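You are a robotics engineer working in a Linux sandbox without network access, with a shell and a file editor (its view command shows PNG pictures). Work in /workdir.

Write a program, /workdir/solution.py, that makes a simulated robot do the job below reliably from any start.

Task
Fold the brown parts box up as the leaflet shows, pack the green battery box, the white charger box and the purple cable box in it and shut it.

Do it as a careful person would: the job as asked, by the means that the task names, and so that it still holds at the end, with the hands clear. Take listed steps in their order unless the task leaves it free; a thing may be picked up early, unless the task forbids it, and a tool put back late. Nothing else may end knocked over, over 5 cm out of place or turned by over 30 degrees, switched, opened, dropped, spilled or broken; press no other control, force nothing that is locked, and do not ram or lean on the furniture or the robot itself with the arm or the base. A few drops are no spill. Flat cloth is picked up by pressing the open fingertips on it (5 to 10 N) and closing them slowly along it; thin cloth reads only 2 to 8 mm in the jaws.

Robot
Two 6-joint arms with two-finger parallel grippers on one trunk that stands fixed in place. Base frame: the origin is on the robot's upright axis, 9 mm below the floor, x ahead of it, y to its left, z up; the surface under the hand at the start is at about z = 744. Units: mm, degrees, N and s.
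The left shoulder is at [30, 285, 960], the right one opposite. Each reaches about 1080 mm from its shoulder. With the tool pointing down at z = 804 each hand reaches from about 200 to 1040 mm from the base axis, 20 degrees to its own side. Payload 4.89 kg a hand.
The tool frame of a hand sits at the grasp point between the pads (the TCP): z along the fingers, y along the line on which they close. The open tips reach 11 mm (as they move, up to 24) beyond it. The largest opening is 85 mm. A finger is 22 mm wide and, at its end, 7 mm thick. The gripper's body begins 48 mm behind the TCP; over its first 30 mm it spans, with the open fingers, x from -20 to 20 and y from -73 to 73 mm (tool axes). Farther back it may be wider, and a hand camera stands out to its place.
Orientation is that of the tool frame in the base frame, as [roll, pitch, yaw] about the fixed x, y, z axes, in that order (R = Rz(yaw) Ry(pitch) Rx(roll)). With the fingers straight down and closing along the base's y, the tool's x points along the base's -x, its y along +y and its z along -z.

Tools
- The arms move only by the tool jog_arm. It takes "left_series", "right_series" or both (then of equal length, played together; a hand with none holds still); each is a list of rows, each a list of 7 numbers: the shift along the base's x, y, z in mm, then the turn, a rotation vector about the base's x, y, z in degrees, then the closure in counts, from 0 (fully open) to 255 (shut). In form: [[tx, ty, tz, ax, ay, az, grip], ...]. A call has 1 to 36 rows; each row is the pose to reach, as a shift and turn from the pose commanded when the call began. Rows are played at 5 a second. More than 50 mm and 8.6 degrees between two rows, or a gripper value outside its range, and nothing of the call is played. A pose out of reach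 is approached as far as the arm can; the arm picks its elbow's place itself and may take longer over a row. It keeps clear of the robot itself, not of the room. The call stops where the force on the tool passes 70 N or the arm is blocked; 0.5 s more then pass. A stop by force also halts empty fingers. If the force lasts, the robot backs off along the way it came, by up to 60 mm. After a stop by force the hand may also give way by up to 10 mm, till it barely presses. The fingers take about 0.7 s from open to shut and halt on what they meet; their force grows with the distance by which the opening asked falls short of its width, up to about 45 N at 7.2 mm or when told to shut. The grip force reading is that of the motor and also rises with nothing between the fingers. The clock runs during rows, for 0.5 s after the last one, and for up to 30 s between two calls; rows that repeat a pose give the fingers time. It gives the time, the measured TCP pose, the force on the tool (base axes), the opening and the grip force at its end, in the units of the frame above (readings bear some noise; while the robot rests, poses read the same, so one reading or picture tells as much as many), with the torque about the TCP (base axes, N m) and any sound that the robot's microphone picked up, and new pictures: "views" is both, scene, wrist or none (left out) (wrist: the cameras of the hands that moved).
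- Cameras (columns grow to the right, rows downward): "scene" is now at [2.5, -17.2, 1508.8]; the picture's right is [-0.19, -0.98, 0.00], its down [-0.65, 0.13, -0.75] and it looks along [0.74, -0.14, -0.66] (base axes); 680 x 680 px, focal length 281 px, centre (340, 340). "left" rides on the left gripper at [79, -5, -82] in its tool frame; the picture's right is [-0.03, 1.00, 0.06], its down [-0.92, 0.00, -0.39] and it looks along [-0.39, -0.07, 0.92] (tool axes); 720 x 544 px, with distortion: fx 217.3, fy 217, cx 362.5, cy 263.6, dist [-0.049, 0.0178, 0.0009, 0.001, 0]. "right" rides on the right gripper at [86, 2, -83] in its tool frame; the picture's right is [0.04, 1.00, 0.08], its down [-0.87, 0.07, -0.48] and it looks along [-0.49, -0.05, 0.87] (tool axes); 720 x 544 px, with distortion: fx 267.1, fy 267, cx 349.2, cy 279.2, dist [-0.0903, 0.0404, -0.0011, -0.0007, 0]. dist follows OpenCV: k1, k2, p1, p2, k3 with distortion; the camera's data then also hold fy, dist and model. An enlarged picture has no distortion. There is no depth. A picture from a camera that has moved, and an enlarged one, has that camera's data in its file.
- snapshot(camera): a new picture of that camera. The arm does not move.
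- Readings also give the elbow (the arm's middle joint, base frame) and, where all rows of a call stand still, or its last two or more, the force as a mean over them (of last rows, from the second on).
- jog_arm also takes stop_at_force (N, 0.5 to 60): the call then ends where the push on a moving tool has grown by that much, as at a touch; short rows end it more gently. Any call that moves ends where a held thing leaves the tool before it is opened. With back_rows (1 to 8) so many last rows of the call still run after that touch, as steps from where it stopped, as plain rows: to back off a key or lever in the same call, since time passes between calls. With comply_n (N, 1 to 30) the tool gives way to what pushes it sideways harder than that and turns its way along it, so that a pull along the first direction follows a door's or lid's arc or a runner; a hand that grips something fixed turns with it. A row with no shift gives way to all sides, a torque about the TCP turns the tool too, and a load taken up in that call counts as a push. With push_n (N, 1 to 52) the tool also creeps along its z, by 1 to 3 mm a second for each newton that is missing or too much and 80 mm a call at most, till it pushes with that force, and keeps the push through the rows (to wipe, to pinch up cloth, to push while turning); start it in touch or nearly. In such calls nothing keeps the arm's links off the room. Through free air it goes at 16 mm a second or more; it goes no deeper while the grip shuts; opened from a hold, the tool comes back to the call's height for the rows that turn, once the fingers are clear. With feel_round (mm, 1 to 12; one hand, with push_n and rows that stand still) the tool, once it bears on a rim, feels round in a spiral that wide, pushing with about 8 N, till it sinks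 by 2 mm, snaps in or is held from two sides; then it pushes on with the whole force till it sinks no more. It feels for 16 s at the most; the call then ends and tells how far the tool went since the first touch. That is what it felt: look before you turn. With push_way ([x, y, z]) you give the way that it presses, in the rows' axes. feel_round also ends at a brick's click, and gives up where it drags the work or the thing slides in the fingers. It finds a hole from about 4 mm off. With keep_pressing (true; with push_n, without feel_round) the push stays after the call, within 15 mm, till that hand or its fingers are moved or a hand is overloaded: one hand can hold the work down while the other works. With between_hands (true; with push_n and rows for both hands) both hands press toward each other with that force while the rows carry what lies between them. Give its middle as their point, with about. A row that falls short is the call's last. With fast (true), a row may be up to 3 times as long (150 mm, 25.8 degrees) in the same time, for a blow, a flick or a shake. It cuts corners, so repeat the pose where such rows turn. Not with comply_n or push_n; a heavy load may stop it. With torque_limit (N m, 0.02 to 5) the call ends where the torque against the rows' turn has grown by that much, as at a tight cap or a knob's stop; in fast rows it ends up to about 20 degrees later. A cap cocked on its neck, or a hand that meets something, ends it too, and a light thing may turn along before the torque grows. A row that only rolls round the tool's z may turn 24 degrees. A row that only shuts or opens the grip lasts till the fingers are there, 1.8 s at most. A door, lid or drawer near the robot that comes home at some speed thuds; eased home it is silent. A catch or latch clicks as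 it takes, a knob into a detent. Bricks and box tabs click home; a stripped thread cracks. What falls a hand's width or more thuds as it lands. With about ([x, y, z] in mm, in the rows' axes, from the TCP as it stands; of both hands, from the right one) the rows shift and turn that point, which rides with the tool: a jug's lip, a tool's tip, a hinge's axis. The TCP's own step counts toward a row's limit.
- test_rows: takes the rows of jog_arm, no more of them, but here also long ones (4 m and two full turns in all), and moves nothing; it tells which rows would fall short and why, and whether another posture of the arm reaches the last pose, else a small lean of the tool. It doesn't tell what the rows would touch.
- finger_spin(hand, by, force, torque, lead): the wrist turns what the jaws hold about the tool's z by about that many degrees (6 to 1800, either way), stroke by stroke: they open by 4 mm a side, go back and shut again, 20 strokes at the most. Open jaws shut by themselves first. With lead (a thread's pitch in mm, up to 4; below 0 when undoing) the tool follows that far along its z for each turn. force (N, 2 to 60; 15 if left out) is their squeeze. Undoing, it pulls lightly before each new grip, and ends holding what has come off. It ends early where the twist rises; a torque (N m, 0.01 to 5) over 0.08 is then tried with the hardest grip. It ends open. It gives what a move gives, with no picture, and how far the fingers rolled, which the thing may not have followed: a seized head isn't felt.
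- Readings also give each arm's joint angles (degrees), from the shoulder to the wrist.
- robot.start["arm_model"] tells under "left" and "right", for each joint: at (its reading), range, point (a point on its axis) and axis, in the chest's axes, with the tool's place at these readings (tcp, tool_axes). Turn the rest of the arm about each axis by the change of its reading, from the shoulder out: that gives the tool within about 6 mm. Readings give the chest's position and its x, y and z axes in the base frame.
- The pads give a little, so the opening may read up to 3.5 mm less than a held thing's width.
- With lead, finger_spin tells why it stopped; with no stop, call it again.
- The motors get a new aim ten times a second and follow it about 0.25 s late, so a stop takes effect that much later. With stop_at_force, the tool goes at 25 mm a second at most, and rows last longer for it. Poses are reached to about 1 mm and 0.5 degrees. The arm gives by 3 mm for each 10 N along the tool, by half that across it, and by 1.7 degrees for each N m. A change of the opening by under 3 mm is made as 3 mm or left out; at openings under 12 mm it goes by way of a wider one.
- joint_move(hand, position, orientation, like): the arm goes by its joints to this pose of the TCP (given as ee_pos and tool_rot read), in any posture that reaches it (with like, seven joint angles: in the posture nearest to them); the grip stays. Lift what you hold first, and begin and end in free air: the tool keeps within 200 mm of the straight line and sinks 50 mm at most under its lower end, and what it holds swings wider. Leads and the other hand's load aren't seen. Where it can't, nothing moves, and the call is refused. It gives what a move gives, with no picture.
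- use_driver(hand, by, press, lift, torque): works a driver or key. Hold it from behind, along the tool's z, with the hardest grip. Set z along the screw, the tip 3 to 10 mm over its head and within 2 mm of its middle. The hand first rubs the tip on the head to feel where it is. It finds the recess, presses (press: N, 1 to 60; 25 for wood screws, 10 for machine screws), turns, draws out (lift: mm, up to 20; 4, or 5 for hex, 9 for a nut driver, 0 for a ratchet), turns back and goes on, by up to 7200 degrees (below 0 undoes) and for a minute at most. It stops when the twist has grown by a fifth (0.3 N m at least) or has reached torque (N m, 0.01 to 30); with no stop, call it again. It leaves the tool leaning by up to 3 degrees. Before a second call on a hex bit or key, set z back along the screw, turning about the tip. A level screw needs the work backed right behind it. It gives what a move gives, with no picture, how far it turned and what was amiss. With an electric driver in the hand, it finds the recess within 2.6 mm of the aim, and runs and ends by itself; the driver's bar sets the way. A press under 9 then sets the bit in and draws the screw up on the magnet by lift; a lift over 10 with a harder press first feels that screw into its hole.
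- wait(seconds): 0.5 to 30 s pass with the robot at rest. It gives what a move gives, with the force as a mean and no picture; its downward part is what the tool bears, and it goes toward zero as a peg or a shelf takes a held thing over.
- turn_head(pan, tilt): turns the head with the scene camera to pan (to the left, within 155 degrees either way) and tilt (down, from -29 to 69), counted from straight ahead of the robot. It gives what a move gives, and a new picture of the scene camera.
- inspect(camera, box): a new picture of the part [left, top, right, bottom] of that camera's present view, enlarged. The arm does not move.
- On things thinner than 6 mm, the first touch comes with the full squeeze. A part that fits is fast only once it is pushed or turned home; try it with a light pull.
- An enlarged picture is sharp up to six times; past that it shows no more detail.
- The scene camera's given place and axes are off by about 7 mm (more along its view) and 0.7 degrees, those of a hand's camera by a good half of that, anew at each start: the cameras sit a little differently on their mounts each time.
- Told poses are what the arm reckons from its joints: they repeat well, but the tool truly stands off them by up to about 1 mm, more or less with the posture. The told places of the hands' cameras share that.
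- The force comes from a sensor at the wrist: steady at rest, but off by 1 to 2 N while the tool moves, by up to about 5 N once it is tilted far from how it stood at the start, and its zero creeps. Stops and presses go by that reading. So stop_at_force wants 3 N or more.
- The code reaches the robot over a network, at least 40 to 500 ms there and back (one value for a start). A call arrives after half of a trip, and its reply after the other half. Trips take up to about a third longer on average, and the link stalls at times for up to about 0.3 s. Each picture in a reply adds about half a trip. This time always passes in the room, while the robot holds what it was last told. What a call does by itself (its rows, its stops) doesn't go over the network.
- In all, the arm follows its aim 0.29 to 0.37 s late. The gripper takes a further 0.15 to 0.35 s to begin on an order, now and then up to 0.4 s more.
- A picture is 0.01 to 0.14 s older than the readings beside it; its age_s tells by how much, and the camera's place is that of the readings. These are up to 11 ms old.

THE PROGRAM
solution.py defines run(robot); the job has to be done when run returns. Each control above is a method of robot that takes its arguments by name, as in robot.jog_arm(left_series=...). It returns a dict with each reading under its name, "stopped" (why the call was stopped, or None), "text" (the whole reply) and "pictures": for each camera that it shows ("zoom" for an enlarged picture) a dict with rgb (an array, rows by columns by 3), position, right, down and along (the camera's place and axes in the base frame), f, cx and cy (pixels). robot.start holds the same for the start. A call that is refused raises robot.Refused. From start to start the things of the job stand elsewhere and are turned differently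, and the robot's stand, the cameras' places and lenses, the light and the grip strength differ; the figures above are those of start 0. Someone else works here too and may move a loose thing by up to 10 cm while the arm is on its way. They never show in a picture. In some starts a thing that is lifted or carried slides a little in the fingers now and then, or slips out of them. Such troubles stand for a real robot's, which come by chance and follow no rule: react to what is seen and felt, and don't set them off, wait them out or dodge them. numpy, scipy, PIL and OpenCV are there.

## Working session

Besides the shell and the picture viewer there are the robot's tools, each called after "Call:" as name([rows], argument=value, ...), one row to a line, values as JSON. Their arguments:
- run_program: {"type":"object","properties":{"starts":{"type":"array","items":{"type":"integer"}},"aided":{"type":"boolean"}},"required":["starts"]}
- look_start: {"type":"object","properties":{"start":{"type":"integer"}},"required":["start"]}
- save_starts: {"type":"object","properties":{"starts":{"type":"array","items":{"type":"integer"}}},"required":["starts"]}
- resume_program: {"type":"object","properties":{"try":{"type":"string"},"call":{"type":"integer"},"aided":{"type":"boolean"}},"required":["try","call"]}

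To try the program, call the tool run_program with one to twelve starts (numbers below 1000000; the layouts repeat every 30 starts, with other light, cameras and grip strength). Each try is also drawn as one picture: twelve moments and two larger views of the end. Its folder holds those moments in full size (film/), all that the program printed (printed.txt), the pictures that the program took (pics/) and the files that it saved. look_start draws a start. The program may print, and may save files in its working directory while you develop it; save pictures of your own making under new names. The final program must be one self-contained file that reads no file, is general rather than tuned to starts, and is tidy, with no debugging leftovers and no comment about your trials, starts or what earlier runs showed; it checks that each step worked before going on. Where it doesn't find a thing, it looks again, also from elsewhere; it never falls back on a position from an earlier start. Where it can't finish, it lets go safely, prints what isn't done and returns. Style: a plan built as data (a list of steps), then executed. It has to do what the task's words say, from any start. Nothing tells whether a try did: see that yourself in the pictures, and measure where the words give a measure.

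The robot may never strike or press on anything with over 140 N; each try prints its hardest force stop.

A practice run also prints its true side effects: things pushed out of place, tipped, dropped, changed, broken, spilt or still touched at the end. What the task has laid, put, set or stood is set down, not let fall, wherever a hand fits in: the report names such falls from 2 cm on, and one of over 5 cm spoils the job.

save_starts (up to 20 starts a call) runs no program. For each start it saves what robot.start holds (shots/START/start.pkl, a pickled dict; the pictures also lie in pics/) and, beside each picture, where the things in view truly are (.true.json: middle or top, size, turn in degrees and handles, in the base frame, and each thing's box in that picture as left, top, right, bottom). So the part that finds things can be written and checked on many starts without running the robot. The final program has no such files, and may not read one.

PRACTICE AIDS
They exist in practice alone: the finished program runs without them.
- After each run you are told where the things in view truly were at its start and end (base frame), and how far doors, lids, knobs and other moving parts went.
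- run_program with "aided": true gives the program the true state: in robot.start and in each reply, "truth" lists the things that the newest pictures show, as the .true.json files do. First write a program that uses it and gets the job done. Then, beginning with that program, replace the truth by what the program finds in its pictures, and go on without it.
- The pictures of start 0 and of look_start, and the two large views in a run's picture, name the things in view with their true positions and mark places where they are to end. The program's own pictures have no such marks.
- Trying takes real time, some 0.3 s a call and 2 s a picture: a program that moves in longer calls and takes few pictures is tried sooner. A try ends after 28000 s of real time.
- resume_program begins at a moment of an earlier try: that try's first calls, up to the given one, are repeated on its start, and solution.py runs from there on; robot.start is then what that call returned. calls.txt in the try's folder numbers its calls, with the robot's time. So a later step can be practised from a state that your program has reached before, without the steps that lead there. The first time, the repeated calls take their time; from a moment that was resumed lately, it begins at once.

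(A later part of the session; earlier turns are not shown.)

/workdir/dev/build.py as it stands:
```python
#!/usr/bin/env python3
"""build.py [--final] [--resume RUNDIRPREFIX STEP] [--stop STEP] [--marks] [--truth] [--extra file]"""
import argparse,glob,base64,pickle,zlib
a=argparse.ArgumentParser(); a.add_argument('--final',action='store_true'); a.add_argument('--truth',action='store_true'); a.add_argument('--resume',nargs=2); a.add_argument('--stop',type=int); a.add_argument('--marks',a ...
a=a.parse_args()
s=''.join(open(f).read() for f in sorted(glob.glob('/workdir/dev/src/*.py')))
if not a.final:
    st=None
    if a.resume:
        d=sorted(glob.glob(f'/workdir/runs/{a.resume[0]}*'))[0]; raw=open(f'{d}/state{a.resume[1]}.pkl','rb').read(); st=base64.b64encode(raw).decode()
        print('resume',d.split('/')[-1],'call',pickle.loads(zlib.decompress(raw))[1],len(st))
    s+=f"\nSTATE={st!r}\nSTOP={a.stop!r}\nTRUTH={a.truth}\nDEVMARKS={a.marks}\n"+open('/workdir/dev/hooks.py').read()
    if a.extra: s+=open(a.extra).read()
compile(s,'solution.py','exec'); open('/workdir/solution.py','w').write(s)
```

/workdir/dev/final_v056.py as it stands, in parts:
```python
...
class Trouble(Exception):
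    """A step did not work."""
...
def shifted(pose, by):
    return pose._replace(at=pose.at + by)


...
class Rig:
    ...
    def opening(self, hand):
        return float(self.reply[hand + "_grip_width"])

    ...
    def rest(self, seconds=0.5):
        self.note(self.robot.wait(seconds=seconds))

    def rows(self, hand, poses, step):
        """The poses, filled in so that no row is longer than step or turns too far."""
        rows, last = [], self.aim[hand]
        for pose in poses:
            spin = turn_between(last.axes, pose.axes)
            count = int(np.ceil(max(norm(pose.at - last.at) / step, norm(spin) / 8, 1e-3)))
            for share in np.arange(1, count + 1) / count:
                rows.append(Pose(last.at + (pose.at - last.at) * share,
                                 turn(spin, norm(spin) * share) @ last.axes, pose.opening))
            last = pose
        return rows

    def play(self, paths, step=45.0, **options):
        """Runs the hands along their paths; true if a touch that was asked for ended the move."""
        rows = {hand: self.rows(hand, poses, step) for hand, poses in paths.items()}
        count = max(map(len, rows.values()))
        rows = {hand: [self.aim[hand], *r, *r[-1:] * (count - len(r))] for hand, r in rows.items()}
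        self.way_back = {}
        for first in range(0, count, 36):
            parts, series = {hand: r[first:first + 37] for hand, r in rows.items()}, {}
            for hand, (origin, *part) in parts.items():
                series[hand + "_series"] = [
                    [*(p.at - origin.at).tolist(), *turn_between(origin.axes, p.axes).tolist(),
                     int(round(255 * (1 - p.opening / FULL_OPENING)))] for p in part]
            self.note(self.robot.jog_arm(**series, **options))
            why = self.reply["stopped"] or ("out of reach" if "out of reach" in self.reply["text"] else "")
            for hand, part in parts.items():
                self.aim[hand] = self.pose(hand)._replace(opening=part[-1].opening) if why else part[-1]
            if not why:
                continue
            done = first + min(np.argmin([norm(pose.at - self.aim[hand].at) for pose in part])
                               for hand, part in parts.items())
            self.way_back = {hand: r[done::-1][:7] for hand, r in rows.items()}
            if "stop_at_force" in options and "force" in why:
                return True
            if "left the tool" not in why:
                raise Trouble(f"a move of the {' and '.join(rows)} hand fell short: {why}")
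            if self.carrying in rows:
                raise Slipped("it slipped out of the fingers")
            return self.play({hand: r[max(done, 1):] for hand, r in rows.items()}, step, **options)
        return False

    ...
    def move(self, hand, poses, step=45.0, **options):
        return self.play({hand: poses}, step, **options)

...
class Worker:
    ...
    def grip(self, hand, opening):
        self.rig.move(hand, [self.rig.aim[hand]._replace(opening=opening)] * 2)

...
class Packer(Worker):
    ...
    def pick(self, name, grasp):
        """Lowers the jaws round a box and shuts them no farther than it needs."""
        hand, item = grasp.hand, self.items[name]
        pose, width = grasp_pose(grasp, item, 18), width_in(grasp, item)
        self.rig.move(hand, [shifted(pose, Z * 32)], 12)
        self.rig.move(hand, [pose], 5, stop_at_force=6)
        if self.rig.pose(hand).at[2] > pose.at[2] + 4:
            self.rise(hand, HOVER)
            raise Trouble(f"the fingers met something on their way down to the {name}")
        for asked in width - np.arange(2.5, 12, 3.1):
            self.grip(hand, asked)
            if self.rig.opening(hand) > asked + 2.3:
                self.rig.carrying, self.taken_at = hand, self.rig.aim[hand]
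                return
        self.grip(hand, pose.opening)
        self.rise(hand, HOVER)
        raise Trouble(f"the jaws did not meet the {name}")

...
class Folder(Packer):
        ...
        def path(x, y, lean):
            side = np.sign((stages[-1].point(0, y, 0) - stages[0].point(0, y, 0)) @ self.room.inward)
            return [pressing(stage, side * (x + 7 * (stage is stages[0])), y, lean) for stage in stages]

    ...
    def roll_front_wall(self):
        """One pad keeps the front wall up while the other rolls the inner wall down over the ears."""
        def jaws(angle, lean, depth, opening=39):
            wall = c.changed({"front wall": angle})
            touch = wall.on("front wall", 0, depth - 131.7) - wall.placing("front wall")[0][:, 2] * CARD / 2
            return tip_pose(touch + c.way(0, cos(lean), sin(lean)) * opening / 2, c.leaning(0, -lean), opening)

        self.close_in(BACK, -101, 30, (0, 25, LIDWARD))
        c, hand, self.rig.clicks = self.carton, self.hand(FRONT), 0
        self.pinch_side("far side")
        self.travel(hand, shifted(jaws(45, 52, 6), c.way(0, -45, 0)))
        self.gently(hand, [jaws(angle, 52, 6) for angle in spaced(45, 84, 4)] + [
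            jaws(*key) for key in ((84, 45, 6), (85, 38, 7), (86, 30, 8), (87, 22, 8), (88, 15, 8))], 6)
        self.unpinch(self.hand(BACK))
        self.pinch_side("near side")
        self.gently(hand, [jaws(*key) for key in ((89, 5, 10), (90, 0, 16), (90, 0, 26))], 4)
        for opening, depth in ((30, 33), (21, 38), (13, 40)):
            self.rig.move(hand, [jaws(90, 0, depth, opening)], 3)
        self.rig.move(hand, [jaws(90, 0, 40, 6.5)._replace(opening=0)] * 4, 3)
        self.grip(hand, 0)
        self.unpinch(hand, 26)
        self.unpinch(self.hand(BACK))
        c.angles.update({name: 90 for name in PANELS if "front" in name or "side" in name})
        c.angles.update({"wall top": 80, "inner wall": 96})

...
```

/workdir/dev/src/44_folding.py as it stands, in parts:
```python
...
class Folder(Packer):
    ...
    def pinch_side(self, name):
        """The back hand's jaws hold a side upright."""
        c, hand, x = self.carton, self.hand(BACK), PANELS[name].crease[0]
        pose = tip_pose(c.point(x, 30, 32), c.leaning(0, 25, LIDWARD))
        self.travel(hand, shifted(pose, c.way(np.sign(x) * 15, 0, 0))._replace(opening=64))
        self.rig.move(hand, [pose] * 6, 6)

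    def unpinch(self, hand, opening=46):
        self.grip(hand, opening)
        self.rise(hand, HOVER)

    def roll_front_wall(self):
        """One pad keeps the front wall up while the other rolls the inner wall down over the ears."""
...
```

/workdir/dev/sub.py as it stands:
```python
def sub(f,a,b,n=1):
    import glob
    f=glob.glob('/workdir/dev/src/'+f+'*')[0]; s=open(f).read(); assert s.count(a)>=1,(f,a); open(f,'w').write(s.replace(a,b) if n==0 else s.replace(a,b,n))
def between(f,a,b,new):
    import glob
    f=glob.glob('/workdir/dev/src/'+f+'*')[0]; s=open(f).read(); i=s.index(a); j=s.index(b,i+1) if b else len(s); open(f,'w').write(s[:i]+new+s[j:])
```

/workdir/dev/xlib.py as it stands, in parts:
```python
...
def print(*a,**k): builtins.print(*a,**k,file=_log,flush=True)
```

Call:
resume_program(try="060_start236", call=588)

```text
start 236: the program ran to its end; ended at 951 s after 4 calls; force stops 0; side effects: ob charger is still touched; picture: runs/061_start236/film.png
truly, at the start (base frame, mm): brown parts box middle [580.0, 494.0, 742.0], turned -123.0 degrees; green battery box middle [984.0, 190.0, 749.0], turned -98.0 degrees; brown parts box inside top [581.0, 493.0, 743.0], turned -123.0 degrees; white charger box middle [711.0, 199.0, 754.0], turned -164.0 degrees; purple cable box middle [505.0, 732.0, 750.0], turned 120.0 degrees; brown parts box front wall middle [491.0, 551.0, 742.0], turned to -0.0 degrees (shut 90.0, open 0.0); brown parts box wall top middle [467.0, 567.0, 742.0], turned to -0.0 degrees (shut 90.0, open 0.0); brown parts box left front ear middle [559.0, 658.0, 742.0], turned to -0.0 degrees (shut 90.0, open 0.0); brown parts box inner wall middle [444.0, 582.0, 742.0], turned to -0.0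 degrees (shut 90.0, open 0.0); brown parts box left side middle [649.0, 600.0, 742.0], turned to 0.0 degrees (shut 90.0, open 0.0); brown parts box right front ear middle [422.0, 445.0, 742.0], turned to -0.0 degrees (shut 90.0, open 0.0); brown parts box right side middle [511.0, 387.0, 742.0], turned to 0.0 degrees (shut 90.0, open 0.0); brown parts box back wall middle [669.0, 436.0, 742.0], turned to -0.0 degrees (shut 90.0, open 0.0); brown parts box left back ear middle [737.0, 543.0, 742.0], turned to 0.0 degrees (shut 90.0, open 0.0); brown parts box right back ear middle [599.0, 330.0, 742.0], turned to 0.0 degrees (shut 90.0, open 0.0); brown parts box lid middle [754.0, 381.0, 742.0], turned to 0.0 degrees (shut 90.0, open 0.0)
truly, at the end (base frame, mm): brown parts box middle [487.0, 550.0, 742.0], turned -138.0 degrees; green battery box middle [527.0, 533.0, 751.0], turned -48.0 degrees; brown parts box inside top [488.0, 549.0, 743.0], turned -138.0 degrees; white charger box middle [705.0, 574.0, 760.0], turned -141.0 degrees; purple cable box middle [628.0, 704.0, 750.0], turned 129.0 degrees; brown parts box left lid wing middle [683.0, 478.0, 825.0], turned to 89.6 degrees (shut 90.0, open 0.0); brown parts box left back ear middle [594.0, 541.0, 768.0], turned to 88.7 degrees (shut 90.0, open 0.0); brown parts box left side middle [563.0, 618.0, 768.0], turned to 89.2 degrees (shut 90.0, open 0.0); brown parts box back wall middle [556.0, 474.0, 755.0], turned to 29.8 degrees (shut 90.0, open 0.0); brown parts box lid middle [615.0, 408.0, 805.0], turned to -0.5 degrees (shut 90.0, open 0.0); brown parts box right lid wing middle [538.0, 348.0, 825.0], turned to 90.3 degrees (shut 90.0, open 0.0); brown parts box lid flap middle [662.0, 356.0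, 864.0], turned to 50.2 degrees (shut 90.0, open 0.0); leaflet middle [919.0, 620.0, 874.0], turned -53.0 degrees; brown parts box left front ear middle [489.0, 656.0, 768.0], turned to 89.6 degrees (shut 90.0, open 0.0); brown parts box right back ear middle [484.0, 443.0, 768.0], turned to 89.0 degrees (shut 90.0, open 0.0); brown parts box inner wall middle [437.0, 606.0, 769.0], turned to 90.0 degrees (shut 90.0, open 0.0)
truly, parts that move: brown parts box front wall turns from 90 (shut) to 0 (open) degrees: -0 at the start, -0 to 94 on the way, 89.5 at the end; brown parts box wall top turns from 90 (shut) to 0 (open) degrees: -0 at the start, -0 to 112.2 on the way, 89.2 at the end; brown parts box left front ear turns from 90 (shut) to 0 (open) degrees: -0 at the start, -27.7 to 137.2 on the way, 89.6 at the end; brown parts box inner wall turns from 90 (shut) to 0 (open) degrees: -0 at the start, -0 to 105.2 on the way, 90 at the end; brown parts box left side turns from 90 (shut) to 0 (open) degrees: 0 at the start, 0 to 150.2 on the way, 89.2 at the end; brown parts box right front ear turns from 90 (shut) to 0 (open) degrees: -0 at the start, -19.1 to 139.9 on the way, 89.6 at the end; brown parts box right side turns from 90 (shut) to 0 (open) degrees: 0 at the start, 0 to 146.6 on the way, 89.2 at the end; brown parts box back wall turns from 90 (shut) to 0 (open) degrees: -0 at the start, -0.2 to 90 on the way, 29.8 at the end
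946.1 [53.9, 5.6, 0.0, 27.4] stopped in row 1 (left hand): the held thing left the tool; the commanded pose is now the measured one None
947.3 [53.9, 5.0, 0.0, 27.2] None None
948.4 [53.9, 5.3, 0.0, 26.8] None None
949.5 [53.9, 5.3, 0.0, 27.1] None None
950.6 [53.9, 5.6, 0.0, 26.7] None None
```

Call:
resume_program(try="032_start34", call=25)

```text
refused: try: one of 057_start188, 057_start208, 057_start187, 057_start212, 057_start184, 058_start206, 059_start206, 060_start173, 060_start181, 060_start236, 060_start206, 061_start236
```

```bash
cd /workdir && cp dev/final_v056.py solution.py
```

```text
(no output)
```

```bash
cd /workdir && python3 - <<'E'
L=[l.split() for l in open('runs/057_start187/calls.txt')]
for i,l in enumerate(L[1:-1],1):
    if l[3]=='snapshot' and L[i-1][3] in('jog_arm','wait') and L[i+1][3]=='jog_arm':
        k=i+1; out=[]
        while k<len(L) and L[k][3] in('jog_arm','wait'): out.append(f"{L[k][0]}:{float(L[k][1])-float(L[k-1][1]):.1f}"); k+=1
        print(l[0],' '.join(out))
E
cat > solution.py <<'E'
def run(robot):
    def show(r):
        print(r["time"], [r[h + k] for h in ("left", "right") for k in ("_grip_width", "_finger_force")], r.get("stopped"), r.get("heard"))
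    show(robot.start)
    for _ in range(3):
        show(robot.wait(seconds=0.5))
E
grep -h " pick " runs/*/log.txt | awk '{print $(NF-2),$(NF-1),$NF}' | sed 's/ask//;s/got//;s/N$//' | awk '{o=int(($2-$1)*2)/2; n[o]++; s[o]+=$3; if(!(o in lo)||$3<lo[o])lo[o]=$3; if($3>hi[o])hi[o]=$3} END{for(o in n)printf "%s n%d mean %.1f %s..%s\n",o,n[o],s[o]/n[o],lo[o],hi[o]}' | sort -n
```

```text
21 22:1.5 23:2.2 24:1.5 25:1.2 26:2.0
306 307:2.5
308 309:1.5 310:2.2 311:1.7 312:1.2 313:4.2 314:1.6 315:1.5 316:1.5 317:1.6 318:2.4
337 338:1.6 339:2.1 340:1.6 341:1.1 342:5.7
358 359:1.5 360:2.1 361:2.4 362:1.5 363:8.1 364:1.6
380 381:1.5 382:2.2 383:1.7 384:1.3 385:4.4
2 n25 mean 10.1 3.2..20.7
2.5 n54 mean 13.7 3.7..20.2
3 n9 mean 13.9 5.1..19.7
3.5 n17 mean 16.2 10.7..21.1
4 n43 mean 16.9 8.8..22.4
4.5 n71 mean 16.0 9.1..22.2
5 n37 mean 18.9 10.5..25.6
8 n1 mean 0.0 0.0..
```

Call:
resume_program(try="057_start187", call=313)

```text
start 187: the program ran to its end; ended at 540 s after 3 calls; force stops 0; side effects: none; picture: runs/062_start187/film.png
truly, at the start (base frame, mm): brown parts box middle [778.0, -72.0, 744.0], turned 171.0 degrees; green battery box middle [812.0, -423.0, 753.0], turned 112.0 degrees; brown parts box inside top [778.0, -73.0, 745.0], turned 171.0 degrees; white charger box middle [975.0, -323.0, 754.0], turned 15.0 degrees; purple cable box middle [914.0, 242.0, 752.0], turned -160.0 degrees; brown parts box right front ear middle [670.0, 54.0, 744.0], turned to -0.0 degrees (shut 90.0, open 0.0); brown parts box right side middle [653.0, -51.0, 744.0], turned to -0.0 degrees (shut 90.0, open 0.0); brown parts box right lid wing middle [628.0, -261.0, 744.0], turned to 0.0 degrees (shut 90.0, open 0.0); brown parts box lid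 flap middle [730.0, -373.0, 744.0], turned to -0.0 degrees (shut 90.0, open 0.0); brown parts box inner wall middle [804.0, 88.0, 744.0], turned to -0.0 degrees (shut 90.0, open 0.0); brown parts box wall top middle [800.0, 61.0, 744.0], turned to -0.0 degrees (shut 90.0, open 0.0); brown parts box lid middle [745.0, -277.0, 744.0], turned to 0.0 degrees (shut 90.0, open 0.0); brown parts box front wall middle [795.0, 33.0, 744.0], turned to -0.0 degrees (shut 90.0, open 0.0); brown parts box right back ear middle [636.0, -155.0, 744.0], turned to 0.0 degrees (shut 90.0, open 0.0); brown parts box back wall middle [761.0, -176.0, 744.0], turned to -0.0 degrees (shut 90.0, open 0.0); brown parts box left lid wing middle [861.0, -299.0, 744.0], turned to 0.0 degrees (shut 90.0, open 0.0)
truly, at the end (base frame, mm): brown parts box middle [739.0, 116.0, 744.0], turned -175.0 degrees; green battery box middle [833.0, -275.0, 752.0], turned 93.0 degrees; brown parts box inside top [739.0, 115.0, 745.0], turned -175.0 degrees; white charger box middle [975.0, -323.0, 754.0], turned 15.0 degrees; purple cable box middle [914.0, 242.0, 752.0], turned -160.0 degrees; brown parts box lid flap middle [763.0, -150.0, 857.0], turned to 48.8 degrees (shut 90.0, open 0.0); brown parts box left lid wing middle [853.0, -62.0, 822.0], turned to 89.8 degrees (shut 90.0, open 0.0); brown parts box lid middle [756.0, -77.0, 802.0], turned to -0.7 degrees (shut 90.0, open 0.0); brown parts box right lid wing middle [658.0, -80.0, 822.0], turned to 89.5 degrees (shut 90.0, open 0.0); brown parts box right front ear middle [660.0, 187.0, 770.0], turned to 89.6 degrees (shut 90.0, open 0.0); brown parts box wall top middle [732.0, 194.0, 796.0], turned to 89.0 degrees (shut 90.0, open 0.0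); brown parts box front wall middle [731.0, 196.0, 770.0], turned to 89.5 degrees (shut 90.0, open 0.0); brown parts box back wall middle [748.0, 14.0, 756.0], turned to 27.2 degrees (shut 90.0, open 0.0); brown parts box inner wall middle [732.0, 191.0, 771.0], turned to 90.2 degrees (shut 90.0, open 0.0); brown parts box left back ear middle [819.0, 45.0, 770.0], turned to 88.0 degrees (shut 90.0, open 0.0); brown parts box right side middle [638.0, 107.0, 770.0], turned to 89.2 degrees (shut 90.0, open 0.0)
truly, parts that move: brown parts box right front ear turns from 90 (shut) to 0 (open) degrees: -0 at the start, -22.1 to 140.3 on the way, 89.6 at the end; brown parts box right side turns from 90 (shut) to 0 (open) degrees: -0 at the start, -0 to 148 on the way, 89.2 at the end; brown parts box right lid wing turns from 90 (shut) to 0 (open) degrees: 0 at the start, 0 to 167.5 on the way, 89.5 at the end; brown parts box lid flap turns from 90 (shut) to 0 (open) degrees: -0 at the start, -0 to 96.9 on the way, 48.8 at the end; brown parts box inner wall turns from 90 (shut) to 0 (open) degrees: -0 at the start, -0 to 97 on the way, 90.2 at the end; brown parts box wall top turns from 90 (shut) to 0 (open) degrees: -0 at the start, -0 to 115.3 on the way, 89 at the end; brown parts box lid turns from 90 (shut) to 0 (open) degrees: 0 at the start, -1.9 to 0.5 on the way, -0.7 at the end; brown parts box front wall turns from 90 (shut) to 0 (open) degrees: -0 at the start, -0 to 95.9 on the way, 89.5 at the end
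536.5 [0.0, 33.9, 49.2, 0.1] stopped in row 18 (right hand): the held thing left the tool; the commanded pose is now the measured one thud
537.6 [0.0, 34.0, 49.2, 0.0] None None
538.8 [0.0, 33.9, 49.2, 0.0] None None
539.9 [0.0, 33.9, 49.2, 0.1] None None
```

```bash
cd /workdir && cp dev/final_v056.py solution.py; grep -n "FULL_OPENING =" dev/src/*.py; grep -n -B3 -A8 "roll the inner\|PINCH" runs/060_start206/log.txt | cut -c1-170 | head -40
```

```text
dev/src/10_base.py:102:FULL_OPENING = 85.0
35-  look 285 a94 mv 2,7,4
36-  look 300 a95 mv -1,4,3 err 2,2,0 fw=43
37-[119 drag 332 t644] 
38:  PINCH far side w 2.2 N 14.5 F 0,5,5 angle 74 88 at 2,1
39:  PINCH near side w 2.2 N 15.1 F 0,3,-3 angle 87 91 at 1,2
40-  look 361 a85 mv 0,3,0 fw=50!44 wt=59!84 iw=43!100 ns=79 nfe=79!93 fs=79 ffe=79!95 fbe=-7
41:roll the inner wall over the ears: the front wall stands at 44 degrees
42-  look 368 a83 nfe=79!87
43:roll the inner wall over the ears: the front wall stands at 43 degrees
44-  look 372 a86 iw=43!104
45:  PINCH far side w 2.2 N 14.3 F 2,3,-2 angle 79 90 at 1,0
46:  PINCH near side w 2.2 N 14.6 F 0,3,-2 angle 84 90 at 1,2
47-  look 397 a91 fw=89 wt=78 iw=94 ns=90 nfe=90 fs=89 ffe=90
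48-[12 roll_front_wall 397 t781] 
49-   NOTE 403 heard click, click
50-   STOP 403 stopped in row 11 (left hand): the force on the tool changed by as much as was a
51-[13 seat_tabs 404 t802] 
52-  look 408 a94 wt=89 iw=90
53-  look 417 a97 nbe=92
54-[14 fold_ear 417 t829] 
```

```bash
cd /workdir/dev && python3 - <<'E'
from sub import *
sub('10','''    def rows(self, hand, poses, step):''','''    def holds(self, hand, by=1.0):
        """Whether the jaws, once at rest, bear on something that keeps them so much wider than asked."""
        self.rest()
        return self.reply[hand + "_finger_force"] > 1.5 and self.opening(hand) > self.aim[hand].opening + by

    def rows(self, hand, poses, step):''')
sub('10','''            if self.carrying in rows:
''','''            if self.carrying in rows and not self.holds(self.carrying):
''')
sub('42','''            if self.rig.opening(hand) > asked + 2.3:''','''            if self.rig.holds(hand, 2.3):''')
sub('44','''        self.rig.move(hand, [pose] * 6, 6)
''','''        self.rig.move(hand, [pose] * 6, 6)
        self.check_pinch(hand, name)

    def check_pinch(self, hand, name):
        if not self.rig.holds(hand):
            raise Trouble(f"the jaws did not meet the {name}")
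''')
sub('44','''        self.grip(hand, 0)
        self.rig.move(hand, [*path, shifted(path[-1], inward)], 15)''','''        self.grip(hand, 0)
        self.check_pinch(hand, "near wing")
        self.rig.move(hand, [*path, shifted(path[-1], inward)], 15)''')
E
python3 build.py --final && rm -rf src_v063 && cp -r src src_v063 && md5sum ../solution.py && diff final_v056.py ../solution.py; cat /tmp/m.py
```

```text
7eda3d09589e9009ab9246a19af85af9  ../solution.py
257a258,262
>     def holds(self, hand, by=1.0):
>         """Whether the jaws, once at rest, bear on something that keeps them so much wider than asked."""
>         self.rest()
>         return self.reply[hand + "_finger_force"] > 1.5 and self.opening(hand) > self.aim[hand].opening + by
> 
295c300
<             if self.carrying in rows:
---
>             if self.carrying in rows and not self.holds(self.carrying):
1277c1282
<             if self.rig.opening(hand) > asked + 2.3:
---
>             if self.rig.holds(hand, 2.3):
1787,1788c1792,1798
<         self.travel(hand, shifted(pose, c.way(np.sign(x) * 6, 0, 0))._replace(opening=46))
<         self.rig.move(hand, [pose] * 6)
---
>         self.travel(hand, shifted(pose, c.way(np.sign(x) * 15, 0, 0))._replace(opening=64))
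>         self.rig.move(hand, [pose] * 6, 6)
>         self.check_pinch(hand, name)
> 
>     def check_pinch(self, hand, name):
>         if not self.rig.holds(hand):
>             raise Trouble(f"the jaws did not meet the {name}")
1868a1879
>         self.check_pinch(hand, "near wing")
exec(open('/workdir/dev/lib.py').read())
ims=[]
for d in sorted(glob.glob(f'/workdir/runs/{sys.argv[1]}_*')):
    F=sorted(glob.glob(d+'/pics/*zoom.png'),key=lambda f:int(f.split('/')[-1].split('_')[0]))
    for f in F[int(sys.argv[2])],F[-1]:
        im=cv2.imread(f)[...,::-1]; h=len(im); im=np.ascontiguousarray(im[h//5:h*4//5,h//10:h*9//10]); cv2.putText(im,d.split('start')[1],(5,50),0,1.6,(255,255,0),4); ims.append(im)
show(ims,6,230)
```

Call:
run_program(starts=[266,178,190,191,196,198,199,200,201,202,203,204])

```text
start 266: the program ran to its end; ended at 1144 s after 654 calls; force stops 0; side effects: none; picture: runs/063_start266/film.png
truly, at the start (base frame, mm): brown parts box middle [580.0, 494.0, 742.0], turned -123.0 degrees; green battery box middle [984.0, 190.0, 749.0], turned -98.0 degrees; brown parts box inside top [581.0, 493.0, 743.0], turned -123.0 degrees; white charger box middle [711.0, 199.0, 754.0], turned -164.0 degrees; purple cable box middle [505.0, 732.0, 750.0], turned 120.0 degrees; brown parts box inner wall middle [444.0, 582.0, 742.0], turned to -0.0 degrees (shut 90.0, open 0.0); brown parts box wall top middle [467.0, 567.0, 742.0], turned to -0.0 degrees (shut 90.0, open 0.0); brown parts box front wall middle [491.0, 551.0, 742.0], turned to -0.0 degrees (shut 90.0, open 0.0); brown parts box right front ear middle [422.0, 445.0, 742.0], turned to -0.0 degrees (shut 90.0, open 0.0); brown parts box left front ear middle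 [559.0, 658.0, 742.0], turned to -0.0 degrees (shut 90.0, open 0.0); brown parts box right side middle [511.0, 387.0, 742.0], turned to 0.0 degrees (shut 90.0, open 0.0); brown parts box left side middle [649.0, 600.0, 742.0], turned to 0.0 degrees (shut 90.0, open 0.0); brown parts box back wall middle [669.0, 436.0, 742.0], turned to -0.0 degrees (shut 90.0, open 0.0); brown parts box right back ear middle [599.0, 330.0, 742.0], turned to 0.0 degrees (shut 90.0, open 0.0); brown parts box left back ear middle [737.0, 543.0, 742.0], turned to 0.0 degrees (shut 90.0, open 0.0); brown parts box right lid wing middle [693.0, 280.0, 742.0], turned to 0.0 degrees (shut 90.0, open 0.0)
truly, at the end (base frame, mm): brown parts box wall top middle [427.0, 626.0, 794.0], turned to 90.4 degrees (shut 90.0, open 0.0); brown parts box front wall middle [426.0, 627.0, 768.0], turned to 89.5 degrees (shut 90.0, open 0.0); brown parts box inner wall middle [429.0, 623.0, 769.0], turned to 88.8 degrees (shut 90.0, open 0.0); brown parts box lid flap middle [431.0, 621.0, 769.0], turned to 86.5 degrees (shut 90.0, open 0.0); brown parts box right lid wing middle [405.0, 501.0, 772.0], turned to 89.8 degrees (shut 90.0, open 0.0); brown parts box right side middle [401.0, 501.0, 768.0], turned to 89.4 degrees (shut 90.0, open 0.0); brown parts box lid middle [481.0, 563.0, 793.0], turned to 93.3 degrees (shut 90.0, open 0.0); brown parts box right back ear middle [472.0, 460.0, 768.0], turned to 89.5 degrees (shut 90.0, open 0.0); brown parts box back wall middle [530.0, 506.0, 768.0], turned to 87.7 degrees (shut 90.0, open 0.0); brown parts box left side middle [555.0, 633.0, 768.0], turned to 89.4 degrees (shut 90.0, open 0.0); alcohol spray bottle middle [453.0, 981.0, 845.0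], turned -121.0 degrees
truly, parts that move: brown parts box inner wall turns from 90 (shut) to 0 (open) degrees: -0 at the start, -0 to 105.1 on the way, 88.8 at the end; brown parts box wall top turns from 90 (shut) to 0 (open) degrees: -0 at the start, -0 to 112.6 on the way, 90.4 at the end; brown parts box front wall turns from 90 (shut) to 0 (open) degrees: -0 at the start, -0 to 94.5 on the way, 89.5 at the end; brown parts box right front ear turns from 90 (shut) to 0 (open) degrees: -0 at the start, -20 to 140.3 on the way, 89.6 at the end; brown parts box left front ear turns from 90 (shut) to 0 (open) degrees: -0 at the start, -27.3 to 137.2 on the way, 89.6 at the end; brown parts box right side turns from 90 (shut) to 0 (open) degrees: 0 at the start, 0 to 147.1 on the way, 89.4 at the end; brown parts box left side turns from 90 (shut) to 0 (open) degrees: 0 at the start, 0 to 150 on the way, 89.4 at the end; brown parts box back wall turns from 90 (shut) to 0 (open) degrees: -0 at the start, -0.1 to 90.5 on the way, 87.7 at the end
clear the way there: the fingers met something on their way down to the purple cable box
The carton is folded, packed and shut.

start 178: the program ran to its end; ended at 799 s after 412 calls; force stops 0; side effects: none; picture: runs/063_start178/film.png
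truly, at the start (base frame, mm): brown parts box middle [758.0, 49.0, 731.0], turned 179.0 degrees; green battery box middle [787.0, 334.0, 739.0], turned 11.0 degrees; brown parts box inside top [758.0, 48.0, 732.0], turned 179.0 degrees; white charger box middle [681.0, -449.0, 741.0], turned 109.0 degrees; purple cable box middle [773.0, -392.0, 739.0], turned -149.0 degrees; brown parts box right front ear middle [634.0, 159.0, 731.0], turned to -0.0 degrees (shut 90.0, open 0.0); brown parts box wall top middle [762.0, 183.0, 731.0], turned to -0.0 degrees (shut 90.0, open 0.0); brown parts box front wall middle [761.0, 155.0, 731.0], turned to -0.0 degrees (shut 90.0, open 0.0); brown parts box inner wall middle [762.0, 211.0, 731.0], turned to -0.0 degrees (shut 90.0, open 0.0); brown parts box right side middle [631.0, 52.0, 731.0], turned to 0.0 degrees (shut 90.0, open 0.0); brown parts box right lid wing middle [635.0, -159.0, 731.0], turned to 0.0 degrees (shut 90.0, open 0.0); brown parts box lid flap middle [751.0, -257.0, 731.0], turned to 0.0 degrees (shut 90.0, open 0.0); brown parts box left front ear middle [888.0, 152.0, 731.0], turned to -0.0 degrees (shut 90.0, open 0.0); brown parts box lid middle [753.0, -159.0, 731.0], turned to 0.0 degrees (shut 90.0, open 0.0); brown parts box right back ear middle [629.0, -53.0, 731.0], turned to 0.0 degrees (shut 90.0, open 0.0); brown parts box left side middle [885.0, 46.0, 731.0], turned to 0.0 degrees (shut 90.0, open 0.0)
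truly, at the end (base frame, mm): brown parts box wall top middle [680.0, 198.0, 783.0], turned to 90.1 degrees (shut 90.0, open 0.0); brown parts box front wall middle [680.0, 201.0, 757.0], turned to 89.5 degrees (shut 90.0, open 0.0); brown parts box inner wall middle [681.0, 196.0, 758.0], turned to 89.1 degrees (shut 90.0, open 0.0); brown parts box lid flap middle [681.0, 192.0, 757.0], turned to 86.2 degrees (shut 90.0, open 0.0); brown parts box right side middle [590.0, 109.0, 757.0], turned to 89.5 degrees (shut 90.0, open 0.0); brown parts box right lid wing middle [594.0, 107.0, 761.0], turned to 90.0 degrees (shut 90.0, open 0.0); brown parts box lid middle [691.0, 116.0, 781.0], turned to 93.6 degrees (shut 90.0, open 0.0); brown parts box right back ear middle [627.0, 35.0, 757.0], turned to 89.5 degrees (shut 90.0, open 0.0); brown parts box back wall middle [701.0, 42.0, 757.0], turned to 87.8 degrees (shut 90.0, open 0.0); brown parts box left side middle [791.0, 134.0, 757.0], turned to 89.4 degrees (shut 90.0, open 0.0)
truly, parts that move: brown parts box right front ear turns from 90 (shut) to 0 (open) degrees: -0 at the start, -17.4 to 140.2 on the way, 89.6 at the end; brown parts box wall top turns from 90 (shut) to 0 (open) degrees: -0 at the start, -0 to 114.6 on the way, 90.1 at the end; brown parts box front wall turns from 90 (shut) to 0 (open) degrees: -0 at the start, -0 to 94.7 on the way, 89.5 at the end; brown parts box inner wall turns from 90 (shut) to 0 (open) degrees: -0 at the start, -0 to 106.1 on the way, 89.1 at the end; brown parts box right side turns from 90 (shut) to 0 (open) degrees: 0 at the start, 0 to 146 on the way, 89.5 at the end; brown parts box right lid wing turns from 90 (shut) to 0 (open) degrees: 0 at the start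, 0 to 168.9 on the way, 90 at the end; brown parts box lid flap turns from 90 (shut) to 0 (open) degrees: 0 at the start, 0 to 97.6 on the way, 86.2 at the end; brown parts box left front ear turns from 90 (shut) to 0 (open) degrees: -0 at the start, -28.2 to 136.4 on the way, 89.6 at the end
pack the purple cable box: it slipped out of the fingers
The carton is folded, packed and shut.

start 190: the program ran to its end; ended at 779 s after 447 calls; force stops 0; side effects: none; picture: runs/063_start190/film.png
truly, at the start (base frame, mm): brown parts box middle [764.0, -187.0, 743.0], turned 158.0 degrees; green battery box middle [570.0, -600.0, 751.0], turned 152.0 degrees; brown parts box inside top [763.0, -189.0, 744.0], turned 158.0 degrees; white charger box middle [985.0, -471.0, 755.0], turned 129.0 degrees; purple cable box middle [812.0, 205.0, 750.0], turned 9.0 degrees; brown parts box right front ear middle [686.0, -41.0, 743.0], turned to -0.0 degrees (shut 90.0, open 0.0); brown parts box right lid wing middle [575.0, -339.0, 743.0], turned to 0.0 degrees (shut 90.0, open 0.0); brown parts box right side middle [646.0, -140.0, 743.0], turned to 0.0 degrees (shut 90.0, open 0.0); brown parts box lid flap middle [648.0, -471.0, 743.0], turned to 0.0 degrees (shut 90.0, open 0.0); brown parts box lid middle [685.0, -380.0, 743.0], turned to 0.0 degrees (shut 90.0, open 0.0); brown parts box right back ear middle [607.0, -237.0, 743.0], turned to 0.0 degrees (shut 90.0, open 0.0); brown parts box back wall middle [724.0, -285.0, 743.0], turned to -0.0 degrees (shut 90.0, open 0.0); brown parts box wall top middle [814.0, -63.0, 743.0], turned to -0.0 degrees (shut 90.0, open 0.0); brown parts box front wall middle [804.0, -90.0, 743.0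], turned to -0.0 degrees (shut 90.0, open 0.0); brown parts box inner wall middle [825.0, -37.0, 743.0], turned to -0.0 degrees (shut 90.0, open 0.0); brown parts box left lid wing middle [793.0, -428.0, 743.0], turned to 0.0 degrees (shut 90.0, open 0.0)
truly, at the end (base frame, mm): brown parts box wall top middle [742.0, 309.0, 795.0], turned to 90.0 degrees (shut 90.0, open 0.0); brown parts box front wall middle [742.0, 312.0, 769.0], turned to 89.5 degrees (shut 90.0, open 0.0); brown parts box inner wall middle [742.0, 306.0, 769.0], turned to 89.3 degrees (shut 90.0, open 0.0); brown parts box lid flap middle [741.0, 304.0, 769.0], turned to 88.4 degrees (shut 90.0, open 0.0); brown parts box right back ear middle [653.0, 163.0, 769.0], turned to 89.6 degrees (shut 90.0, open 0.0); brown parts box right lid wing middle [636.0, 242.0, 772.0], turned to 89.4 degrees (shut 90.0, open 0.0); brown parts box right side middle [633.0, 243.0, 769.0], turned to 89.3 degrees (shut 90.0, open 0.0); brown parts box lid middle [733.0, 228.0, 793.0], turned to 91.8 degrees (shut 90.0, open 0.0); brown parts box back wall middle [725.0, 153.0, 769.0], turned to 89.7 degrees (shut 90.0, open 0.0); brown parts box left side middle [834.0, 222.0, 769.0], turned to 89.3 degrees (shut 90.0, open 0.0)
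truly, parts that move: brown parts box right front ear turns from 90 (shut) to 0 (open) degrees: -0 at the start, -22.2 to 140.6 on the way, 89.6 at the end; brown parts box right lid wing turns from 90 (shut) to 0 (open) degrees: 0 at the start, 0 to 168.7 on the way, 89.4 at the end; brown parts box right side turns from 90 (shut) to 0 (open) degrees: 0 at the start, 0 to 147.9 on the way, 89.3 at the end; brown parts box lid flap turns from 90 (shut) to 0 (open) degrees: 0 at the start, 0 to 100.6 on the way, 88.4 at the end; brown parts box lid turns from 90 (shut) to 0 (open) degrees: 0 at the start, -2 to 91.8 on the way, 91.8 at the end; brown parts box right back ear turns from 90 (shut) to 0 (open) degrees: 0 at the start, -22.1 to 169.3 on the way, 89.6 at the end; brown parts box back wall turns from 90 (shut) to 0 (open) degrees: -0 at the start, -0.1 to 90.5 on the way, 89.7 at the end; brown parts box wall top turns from 90 (shut) to 0 (open) degrees: -0 at the start, -0 to 116.6 on the way, 90 at the end
The carton is folded, packed and shut.

start 191: the program ran to its end; ended at 797 s after 421 calls; force stops 0; side effects: none; picture: runs/063_start191/film.png
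truly, at the start (base frame, mm): brown parts box middle [802.0, -36.0, 734.0], turned 160.0 degrees; green battery box middle [863.0, -420.0, 741.0], turned -141.0 degrees; brown parts box inside top [801.0, -37.0, 735.0], turned 160.0 degrees; white charger box middle [1088.0, -295.0, 744.0], turned 147.0 degrees; purple cable box middle [830.0, 254.0, 743.0], turned 48.0 degrees; brown parts box right lid wing middle [620.0, -196.0, 734.0], turned to 0.0 degrees (shut 90.0, open 0.0); brown parts box lid flap middle [700.0, -324.0, 734.0], turned to 0.0 degrees (shut 90.0, open 0.0); brown parts box lid middle [732.0, -232.0, 734.0], turned to -0.0 degrees (shut 90.0, open 0.0); brown parts box right front ear middle [718.0, 106.0, 734.0], turned to -0.0 degrees (shut 90.0, open 0.0); brown parts box right side middle [682.0, 6.0, 734.0], turned to 0.0 degrees (shut 90.0, open 0.0); brown parts box right back ear middle [647.0, -93.0, 734.0], turned to 0.0 degrees (shut 90.0, open 0.0); brown parts box back wall middle [767.0, -136.0, 734.0], turned to -0.0 degrees (shut 90.0, open 0.0); brown parts box left lid wing middle [842.0, -275.0, 734.0], turned to 0.0 degrees (shut 90.0, open 0.0); brown parts box front wall middle [837.0, 63.0, 734.0], turned to -0.0 degrees (shut 90.0, open 0.0); brown parts box wall top middle [847.0, 90.0, 734.0], turned to -0.0 degrees (shut 90.0, open 0.0); brown parts box inner wall middle [856.0, 116.0, 734.0], turned to -0.0 degrees (shut 90.0, open 0.0)
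truly, at the end (base frame, mm): brown parts box wall top middle [738.0, 121.0, 786.0], turned to 89.3 degrees (shut 90.0, open 0.0); brown parts box front wall middle [738.0, 124.0, 760.0], turned to 89.5 degrees (shut 90.0, open 0.0); brown parts box inner wall middle [738.0, 119.0, 760.0], turned to 89.9 degrees (shut 90.0, open 0.0); brown parts box lid flap middle [739.0, 116.0, 762.0], turned to 88.4 degrees (shut 90.0, open 0.0); brown parts box right lid wing middle [654.0, 29.0, 764.0], turned to 89.8 degrees (shut 90.0, open 0.0); brown parts box right side middle [650.0, 29.0, 760.0], turned to 89.5 degrees (shut 90.0, open 0.0); alcohol spray bottle middle [782.0, 468.0, 837.0], turned 9.0 degrees; brown parts box lid middle [750.0, 40.0, 785.0], turned to 91.7 degrees (shut 90.0, open 0.0); brown parts box back wall middle [762.0, -34.0, 760.0], turned to 89.2 degrees (shut 90.0, open 0.0); brown parts box left side middle [850.0, 60.0, 760.0], turned to 89.2 degrees (shut 90.0, open 0.0)
truly, parts that move: brown parts box right lid wing turns from 90 (shut) to 0 (open) degrees: 0 at the start, 0 to 168.1 on the way, 89.8 at the end; brown parts box lid flap turns from 90 (shut) to 0 (open) degrees: 0 at the start, 0 to 97 on the way, 88.4 at the end; brown parts box lid turns from 90 (shut) to 0 (open) degrees: -0 at the start, -2 to 91.7 on the way, 91.7 at the end; brown parts box right front ear turns from 90 (shut) to 0 (open) degrees: -0 at the start, -18.2 to 140.5 on the way, 89.6 at the end; brown parts box right side turns from 90 (shut) to 0 (open) degrees: 0 at the start, 0 to 146.3 on the way, 89.5 at the end; brown parts box right back ear turns from 90 (shut) to 0 (open) degrees: 0 at the start, -18.2 to 171.2 on the way, 90 at the end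; brown parts box back wall turns from 90 (shut) to 0 (open) degrees: -0 at the start, -0.1 to 90.5 on the way, 89.2 at the end; brown parts box left lid wing turns from 90 (shut) to 0 (open) degrees: 0 at the start, 0 to 170.6 on the way, 93.9 at the end
The carton is folded, packed and shut.

start 196: the program ran to its end; ended at 768 s after 454 calls; force stops 0; side effects: none; picture: runs/063_start196/film.png
truly, at the start (base frame, mm): brown parts box middle [841.0, -156.0, 736.0], turned 27.0 degrees; green battery box middle [726.0, -439.0, 743.0], turned 100.0 degrees; brown parts box inside top [841.0, -155.0, 737.0], turned 27.0 degrees; white charger box middle [921.0, -406.0, 747.0], turned -17.0 degrees; purple cable box middle [805.0, 208.0, 744.0], turned 156.0 degrees; brown parts box lid flap middle [701.0, 116.0, 736.0], turned to 0.0 degrees (shut 90.0, open 0.0); brown parts box left lid wing middle [639.0, -22.0, 736.0], turned to 0.0 degrees (shut 90.0, open 0.0); alcohol spray bottle middle [718.0, -637.0, 839.0], turned 160.0 degrees; brown parts box left side middle [728.0, -214.0, 736.0], turned to 0.0 degrees (shut 90.0, open 0.0); brown parts box lid middle [746.0, 29.0, 736.0], turned to 0.0 degrees (shut 90.0, open 0.0); brown parts box left front ear middle [778.0, -309.0, 736.0], turned to -0.0 degrees (shut 90.0, open 0.0); brown parts box left back ear middle [681.0, -121.0, 736.0], turned to 0.0 degrees (shut 90.0, open 0.0)
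truly, at the end (base frame, mm): brown parts box wall top middle [704.0, -174.0, 788.0], turned to 89.5 degrees (shut 90.0, open 0.0); brown parts box front wall middle [704.0, -176.0, 762.0], turned to 89.5 degrees (shut 90.0, open 0.0); brown parts box inner wall middle [704.0, -171.0, 762.0], turned to 89.7 degrees (shut 90.0, open 0.0); brown parts box lid flap middle [704.0, -167.0, 763.0], turned to 86.5 degrees (shut 90.0, open 0.0); brown parts box left side middle [610.0, -87.0, 762.0], turned to 89.7 degrees (shut 90.0, open 0.0); brown parts box left lid wing middle [614.0, -85.0, 766.0], turned to 90.0 degrees (shut 90.0, open 0.0); brown parts box lid middle [711.0, -91.0, 786.0], turned to 93.3 degrees (shut 90.0, open 0.0); brown parts box back wall middle [718.0, -16.0, 762.0], turned to 87.8 degrees (shut 90.0, open 0.0); alcohol spray bottle middle [718.0, -637.0, 839.0], turned 160.0 degrees; brown parts box right side middle [812.0, -106.0, 762.0], turned to 89.4 degrees (shut 90.0, open 0.0)
truly, parts that move: brown parts box lid flap turns from 90 (shut) to 0 (open) degrees: 0 at the start, 0 to 99.5 on the way, 86.5 at the end; brown parts box left lid wing turns from 90 (shut) to 0 (open) degrees: 0 at the start, 0 to 170.9 on the way, 90 at the end; brown parts box left side turns from 90 (shut) to 0 (open) degrees: 0 at the start, 0 to 147.6 on the way, 89.7 at the end; brown parts box lid turns from 90 (shut) to 0 (open) degrees: 0 at the start, -2 to 93.3 on the way, 93.3 at the end; brown parts box left front ear turns from 90 (shut) to 0 (open) degrees: -0 at the start, -21.2 to 140.6 on the way, 89.6 at the end; brown parts box left back ear turns from 90 (shut) to 0 (open) degrees: 0 at the start, -21.2 to 171.2 on the way, 89.5 at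 the end; brown parts box right lid wing turns from 90 (shut) to 0 (open) degrees: 0 at the start, 0 to 172 on the way, 91 at the end; brown parts box front wall turns from 90 (shut) to 0 (open) degrees: -0 at the start, -0 to 94.2 on the way, 89.5 at the end
clear the way to the bench's edge: the fingers met something on their way down to the purple cable box
The carton is folded, packed and shut.

start 198: the program ran to its end; ended at 900 s after 448 calls; force stops 0; side effects: none; picture: runs/063_start198/film.png
truly, at the start (base frame, mm): brown parts box middle [767.0, -168.0, 730.0], turned 167.0 degrees; green battery box middle [673.0, 109.0, 737.0], turned -141.0 degrees; brown parts box inside top [766.0, -170.0, 731.0], turned 167.0 degrees; white charger box middle [888.0, -478.0, 742.0], turned 179.0 degrees; purple cable box middle [828.0, -593.0, 739.0], turned -44.0 degrees; brown parts box lid flap middle [699.0, -466.0, 730.0], turned to 0.0 degrees (shut 90.0, open 0.0); brown parts box right lid wing middle [605.0, -348.0, 730.0], turned to 0.0 degrees (shut 90.0, open 0.0); brown parts box lid middle [720.0, -371.0, 730.0], turned to 0.0 degrees (shut 90.0, open 0.0); brown parts box right front ear middle [667.0, -36.0, 730.0], turned to -0.0 degrees (shut 90.0, open 0.0); brown parts box left lid wing middle [835.0, -401.0, 730.0], turned to 0.0 degrees (shut 90.0, open 0.0); brown parts box right side middle [643.0, -140.0, 730.0], turned to 0.0 degrees (shut 90.0, open 0.0); brown parts box right back ear middle [620.0, -243.0, 730.0], turned to 0.0 degrees (shut 90.0, open 0.0); brown parts box back wall middle [743.0, -271.0, 730.0], turned to -0.0 degrees (shut 90.0, open 0.0); brown parts box inner wall middle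 [803.0, -10.0, 730.0], turned to -0.0 degrees (shut 90.0, open 0.0); brown parts box wall top middle [797.0, -38.0, 730.0], turned to -0.0 degrees (shut 90.0, open 0.0); brown parts box front wall middle [790.0, -65.0, 730.0], turned to -0.0 degrees (shut 90.0, open 0.0)
truly, at the end (base frame, mm): brown parts box wall top middle [724.0, 355.0, 783.0], turned to 89.0 degrees (shut 90.0, open 0.0); brown parts box front wall middle [724.0, 358.0, 757.0], turned to 89.5 degrees (shut 90.0, open 0.0); brown parts box inner wall middle [724.0, 353.0, 757.0], turned to 90.2 degrees (shut 90.0, open 0.0); brown parts box lid flap middle [724.0, 349.0, 757.0], turned to 86.4 degrees (shut 90.0, open 0.0); brown parts box right side middle [626.0, 274.0, 757.0], turned to 89.4 degrees (shut 90.0, open 0.0); brown parts box right lid wing middle [630.0, 272.0, 760.0], turned to 90.1 degrees (shut 90.0, open 0.0); brown parts box right back ear middle [657.0, 198.0, 757.0], turned to 89.5 degrees (shut 90.0, open 0.0); brown parts box lid middle [727.0, 272.0, 781.0], turned to 93.5 degrees (shut 90.0, open 0.0); brown parts box back wall middle [730.0, 197.0, 757.0], turned to 87.8 degrees (shut 90.0, open 0.0); brown parts box left side middle [828.0, 282.0, 757.0], turned to 89.4 degrees (shut 90.0, open 0.0)
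truly, parts that move: brown parts box lid flap turns from 90 (shut) to 0 (open) degrees: 0 at the start, 0 to 97 on the way, 86.4 at the end; brown parts box right lid wing turns from 90 (shut) to 0 (open) degrees: 0 at the start, 0 to 167.6 on the way, 90.1 at the end; brown parts box lid turns from 90 (shut) to 0 (open) degrees: 0 at the start, -1.9 to 93.5 on the way, 93.5 at the end; brown parts box right front ear turns from 90 (shut) to 0 (open) degrees: -0 at the start, -19.4 to 142.2 on the way, 89.6 at the end; brown parts box left lid wing turns from 90 (shut) to 0 (open) degrees: 0 at the start, 0 to 170.8 on the way, 91 at the end; brown parts box right side turns from 90 (shut) to 0 (open) degrees: 0 at the start, 0 to 146.9 on the way, 89.4 at the end; brown parts box right back ear turns from 90 (shut) to 0 (open) degrees: 0 at the start, -19.3 to 171 on the way, 89.5 at the end; brown parts box back wall turns from 90 (shut) to 0 (open) degrees: -0 at the start, -0.2 to 90.5 on the way, 87.8 at the end
The carton is folded, packed and shut.

start 199: the program ran to its end; ended at 697 s after 372 calls; force stops 0; side effects: none; picture: runs/063_start199/film.png
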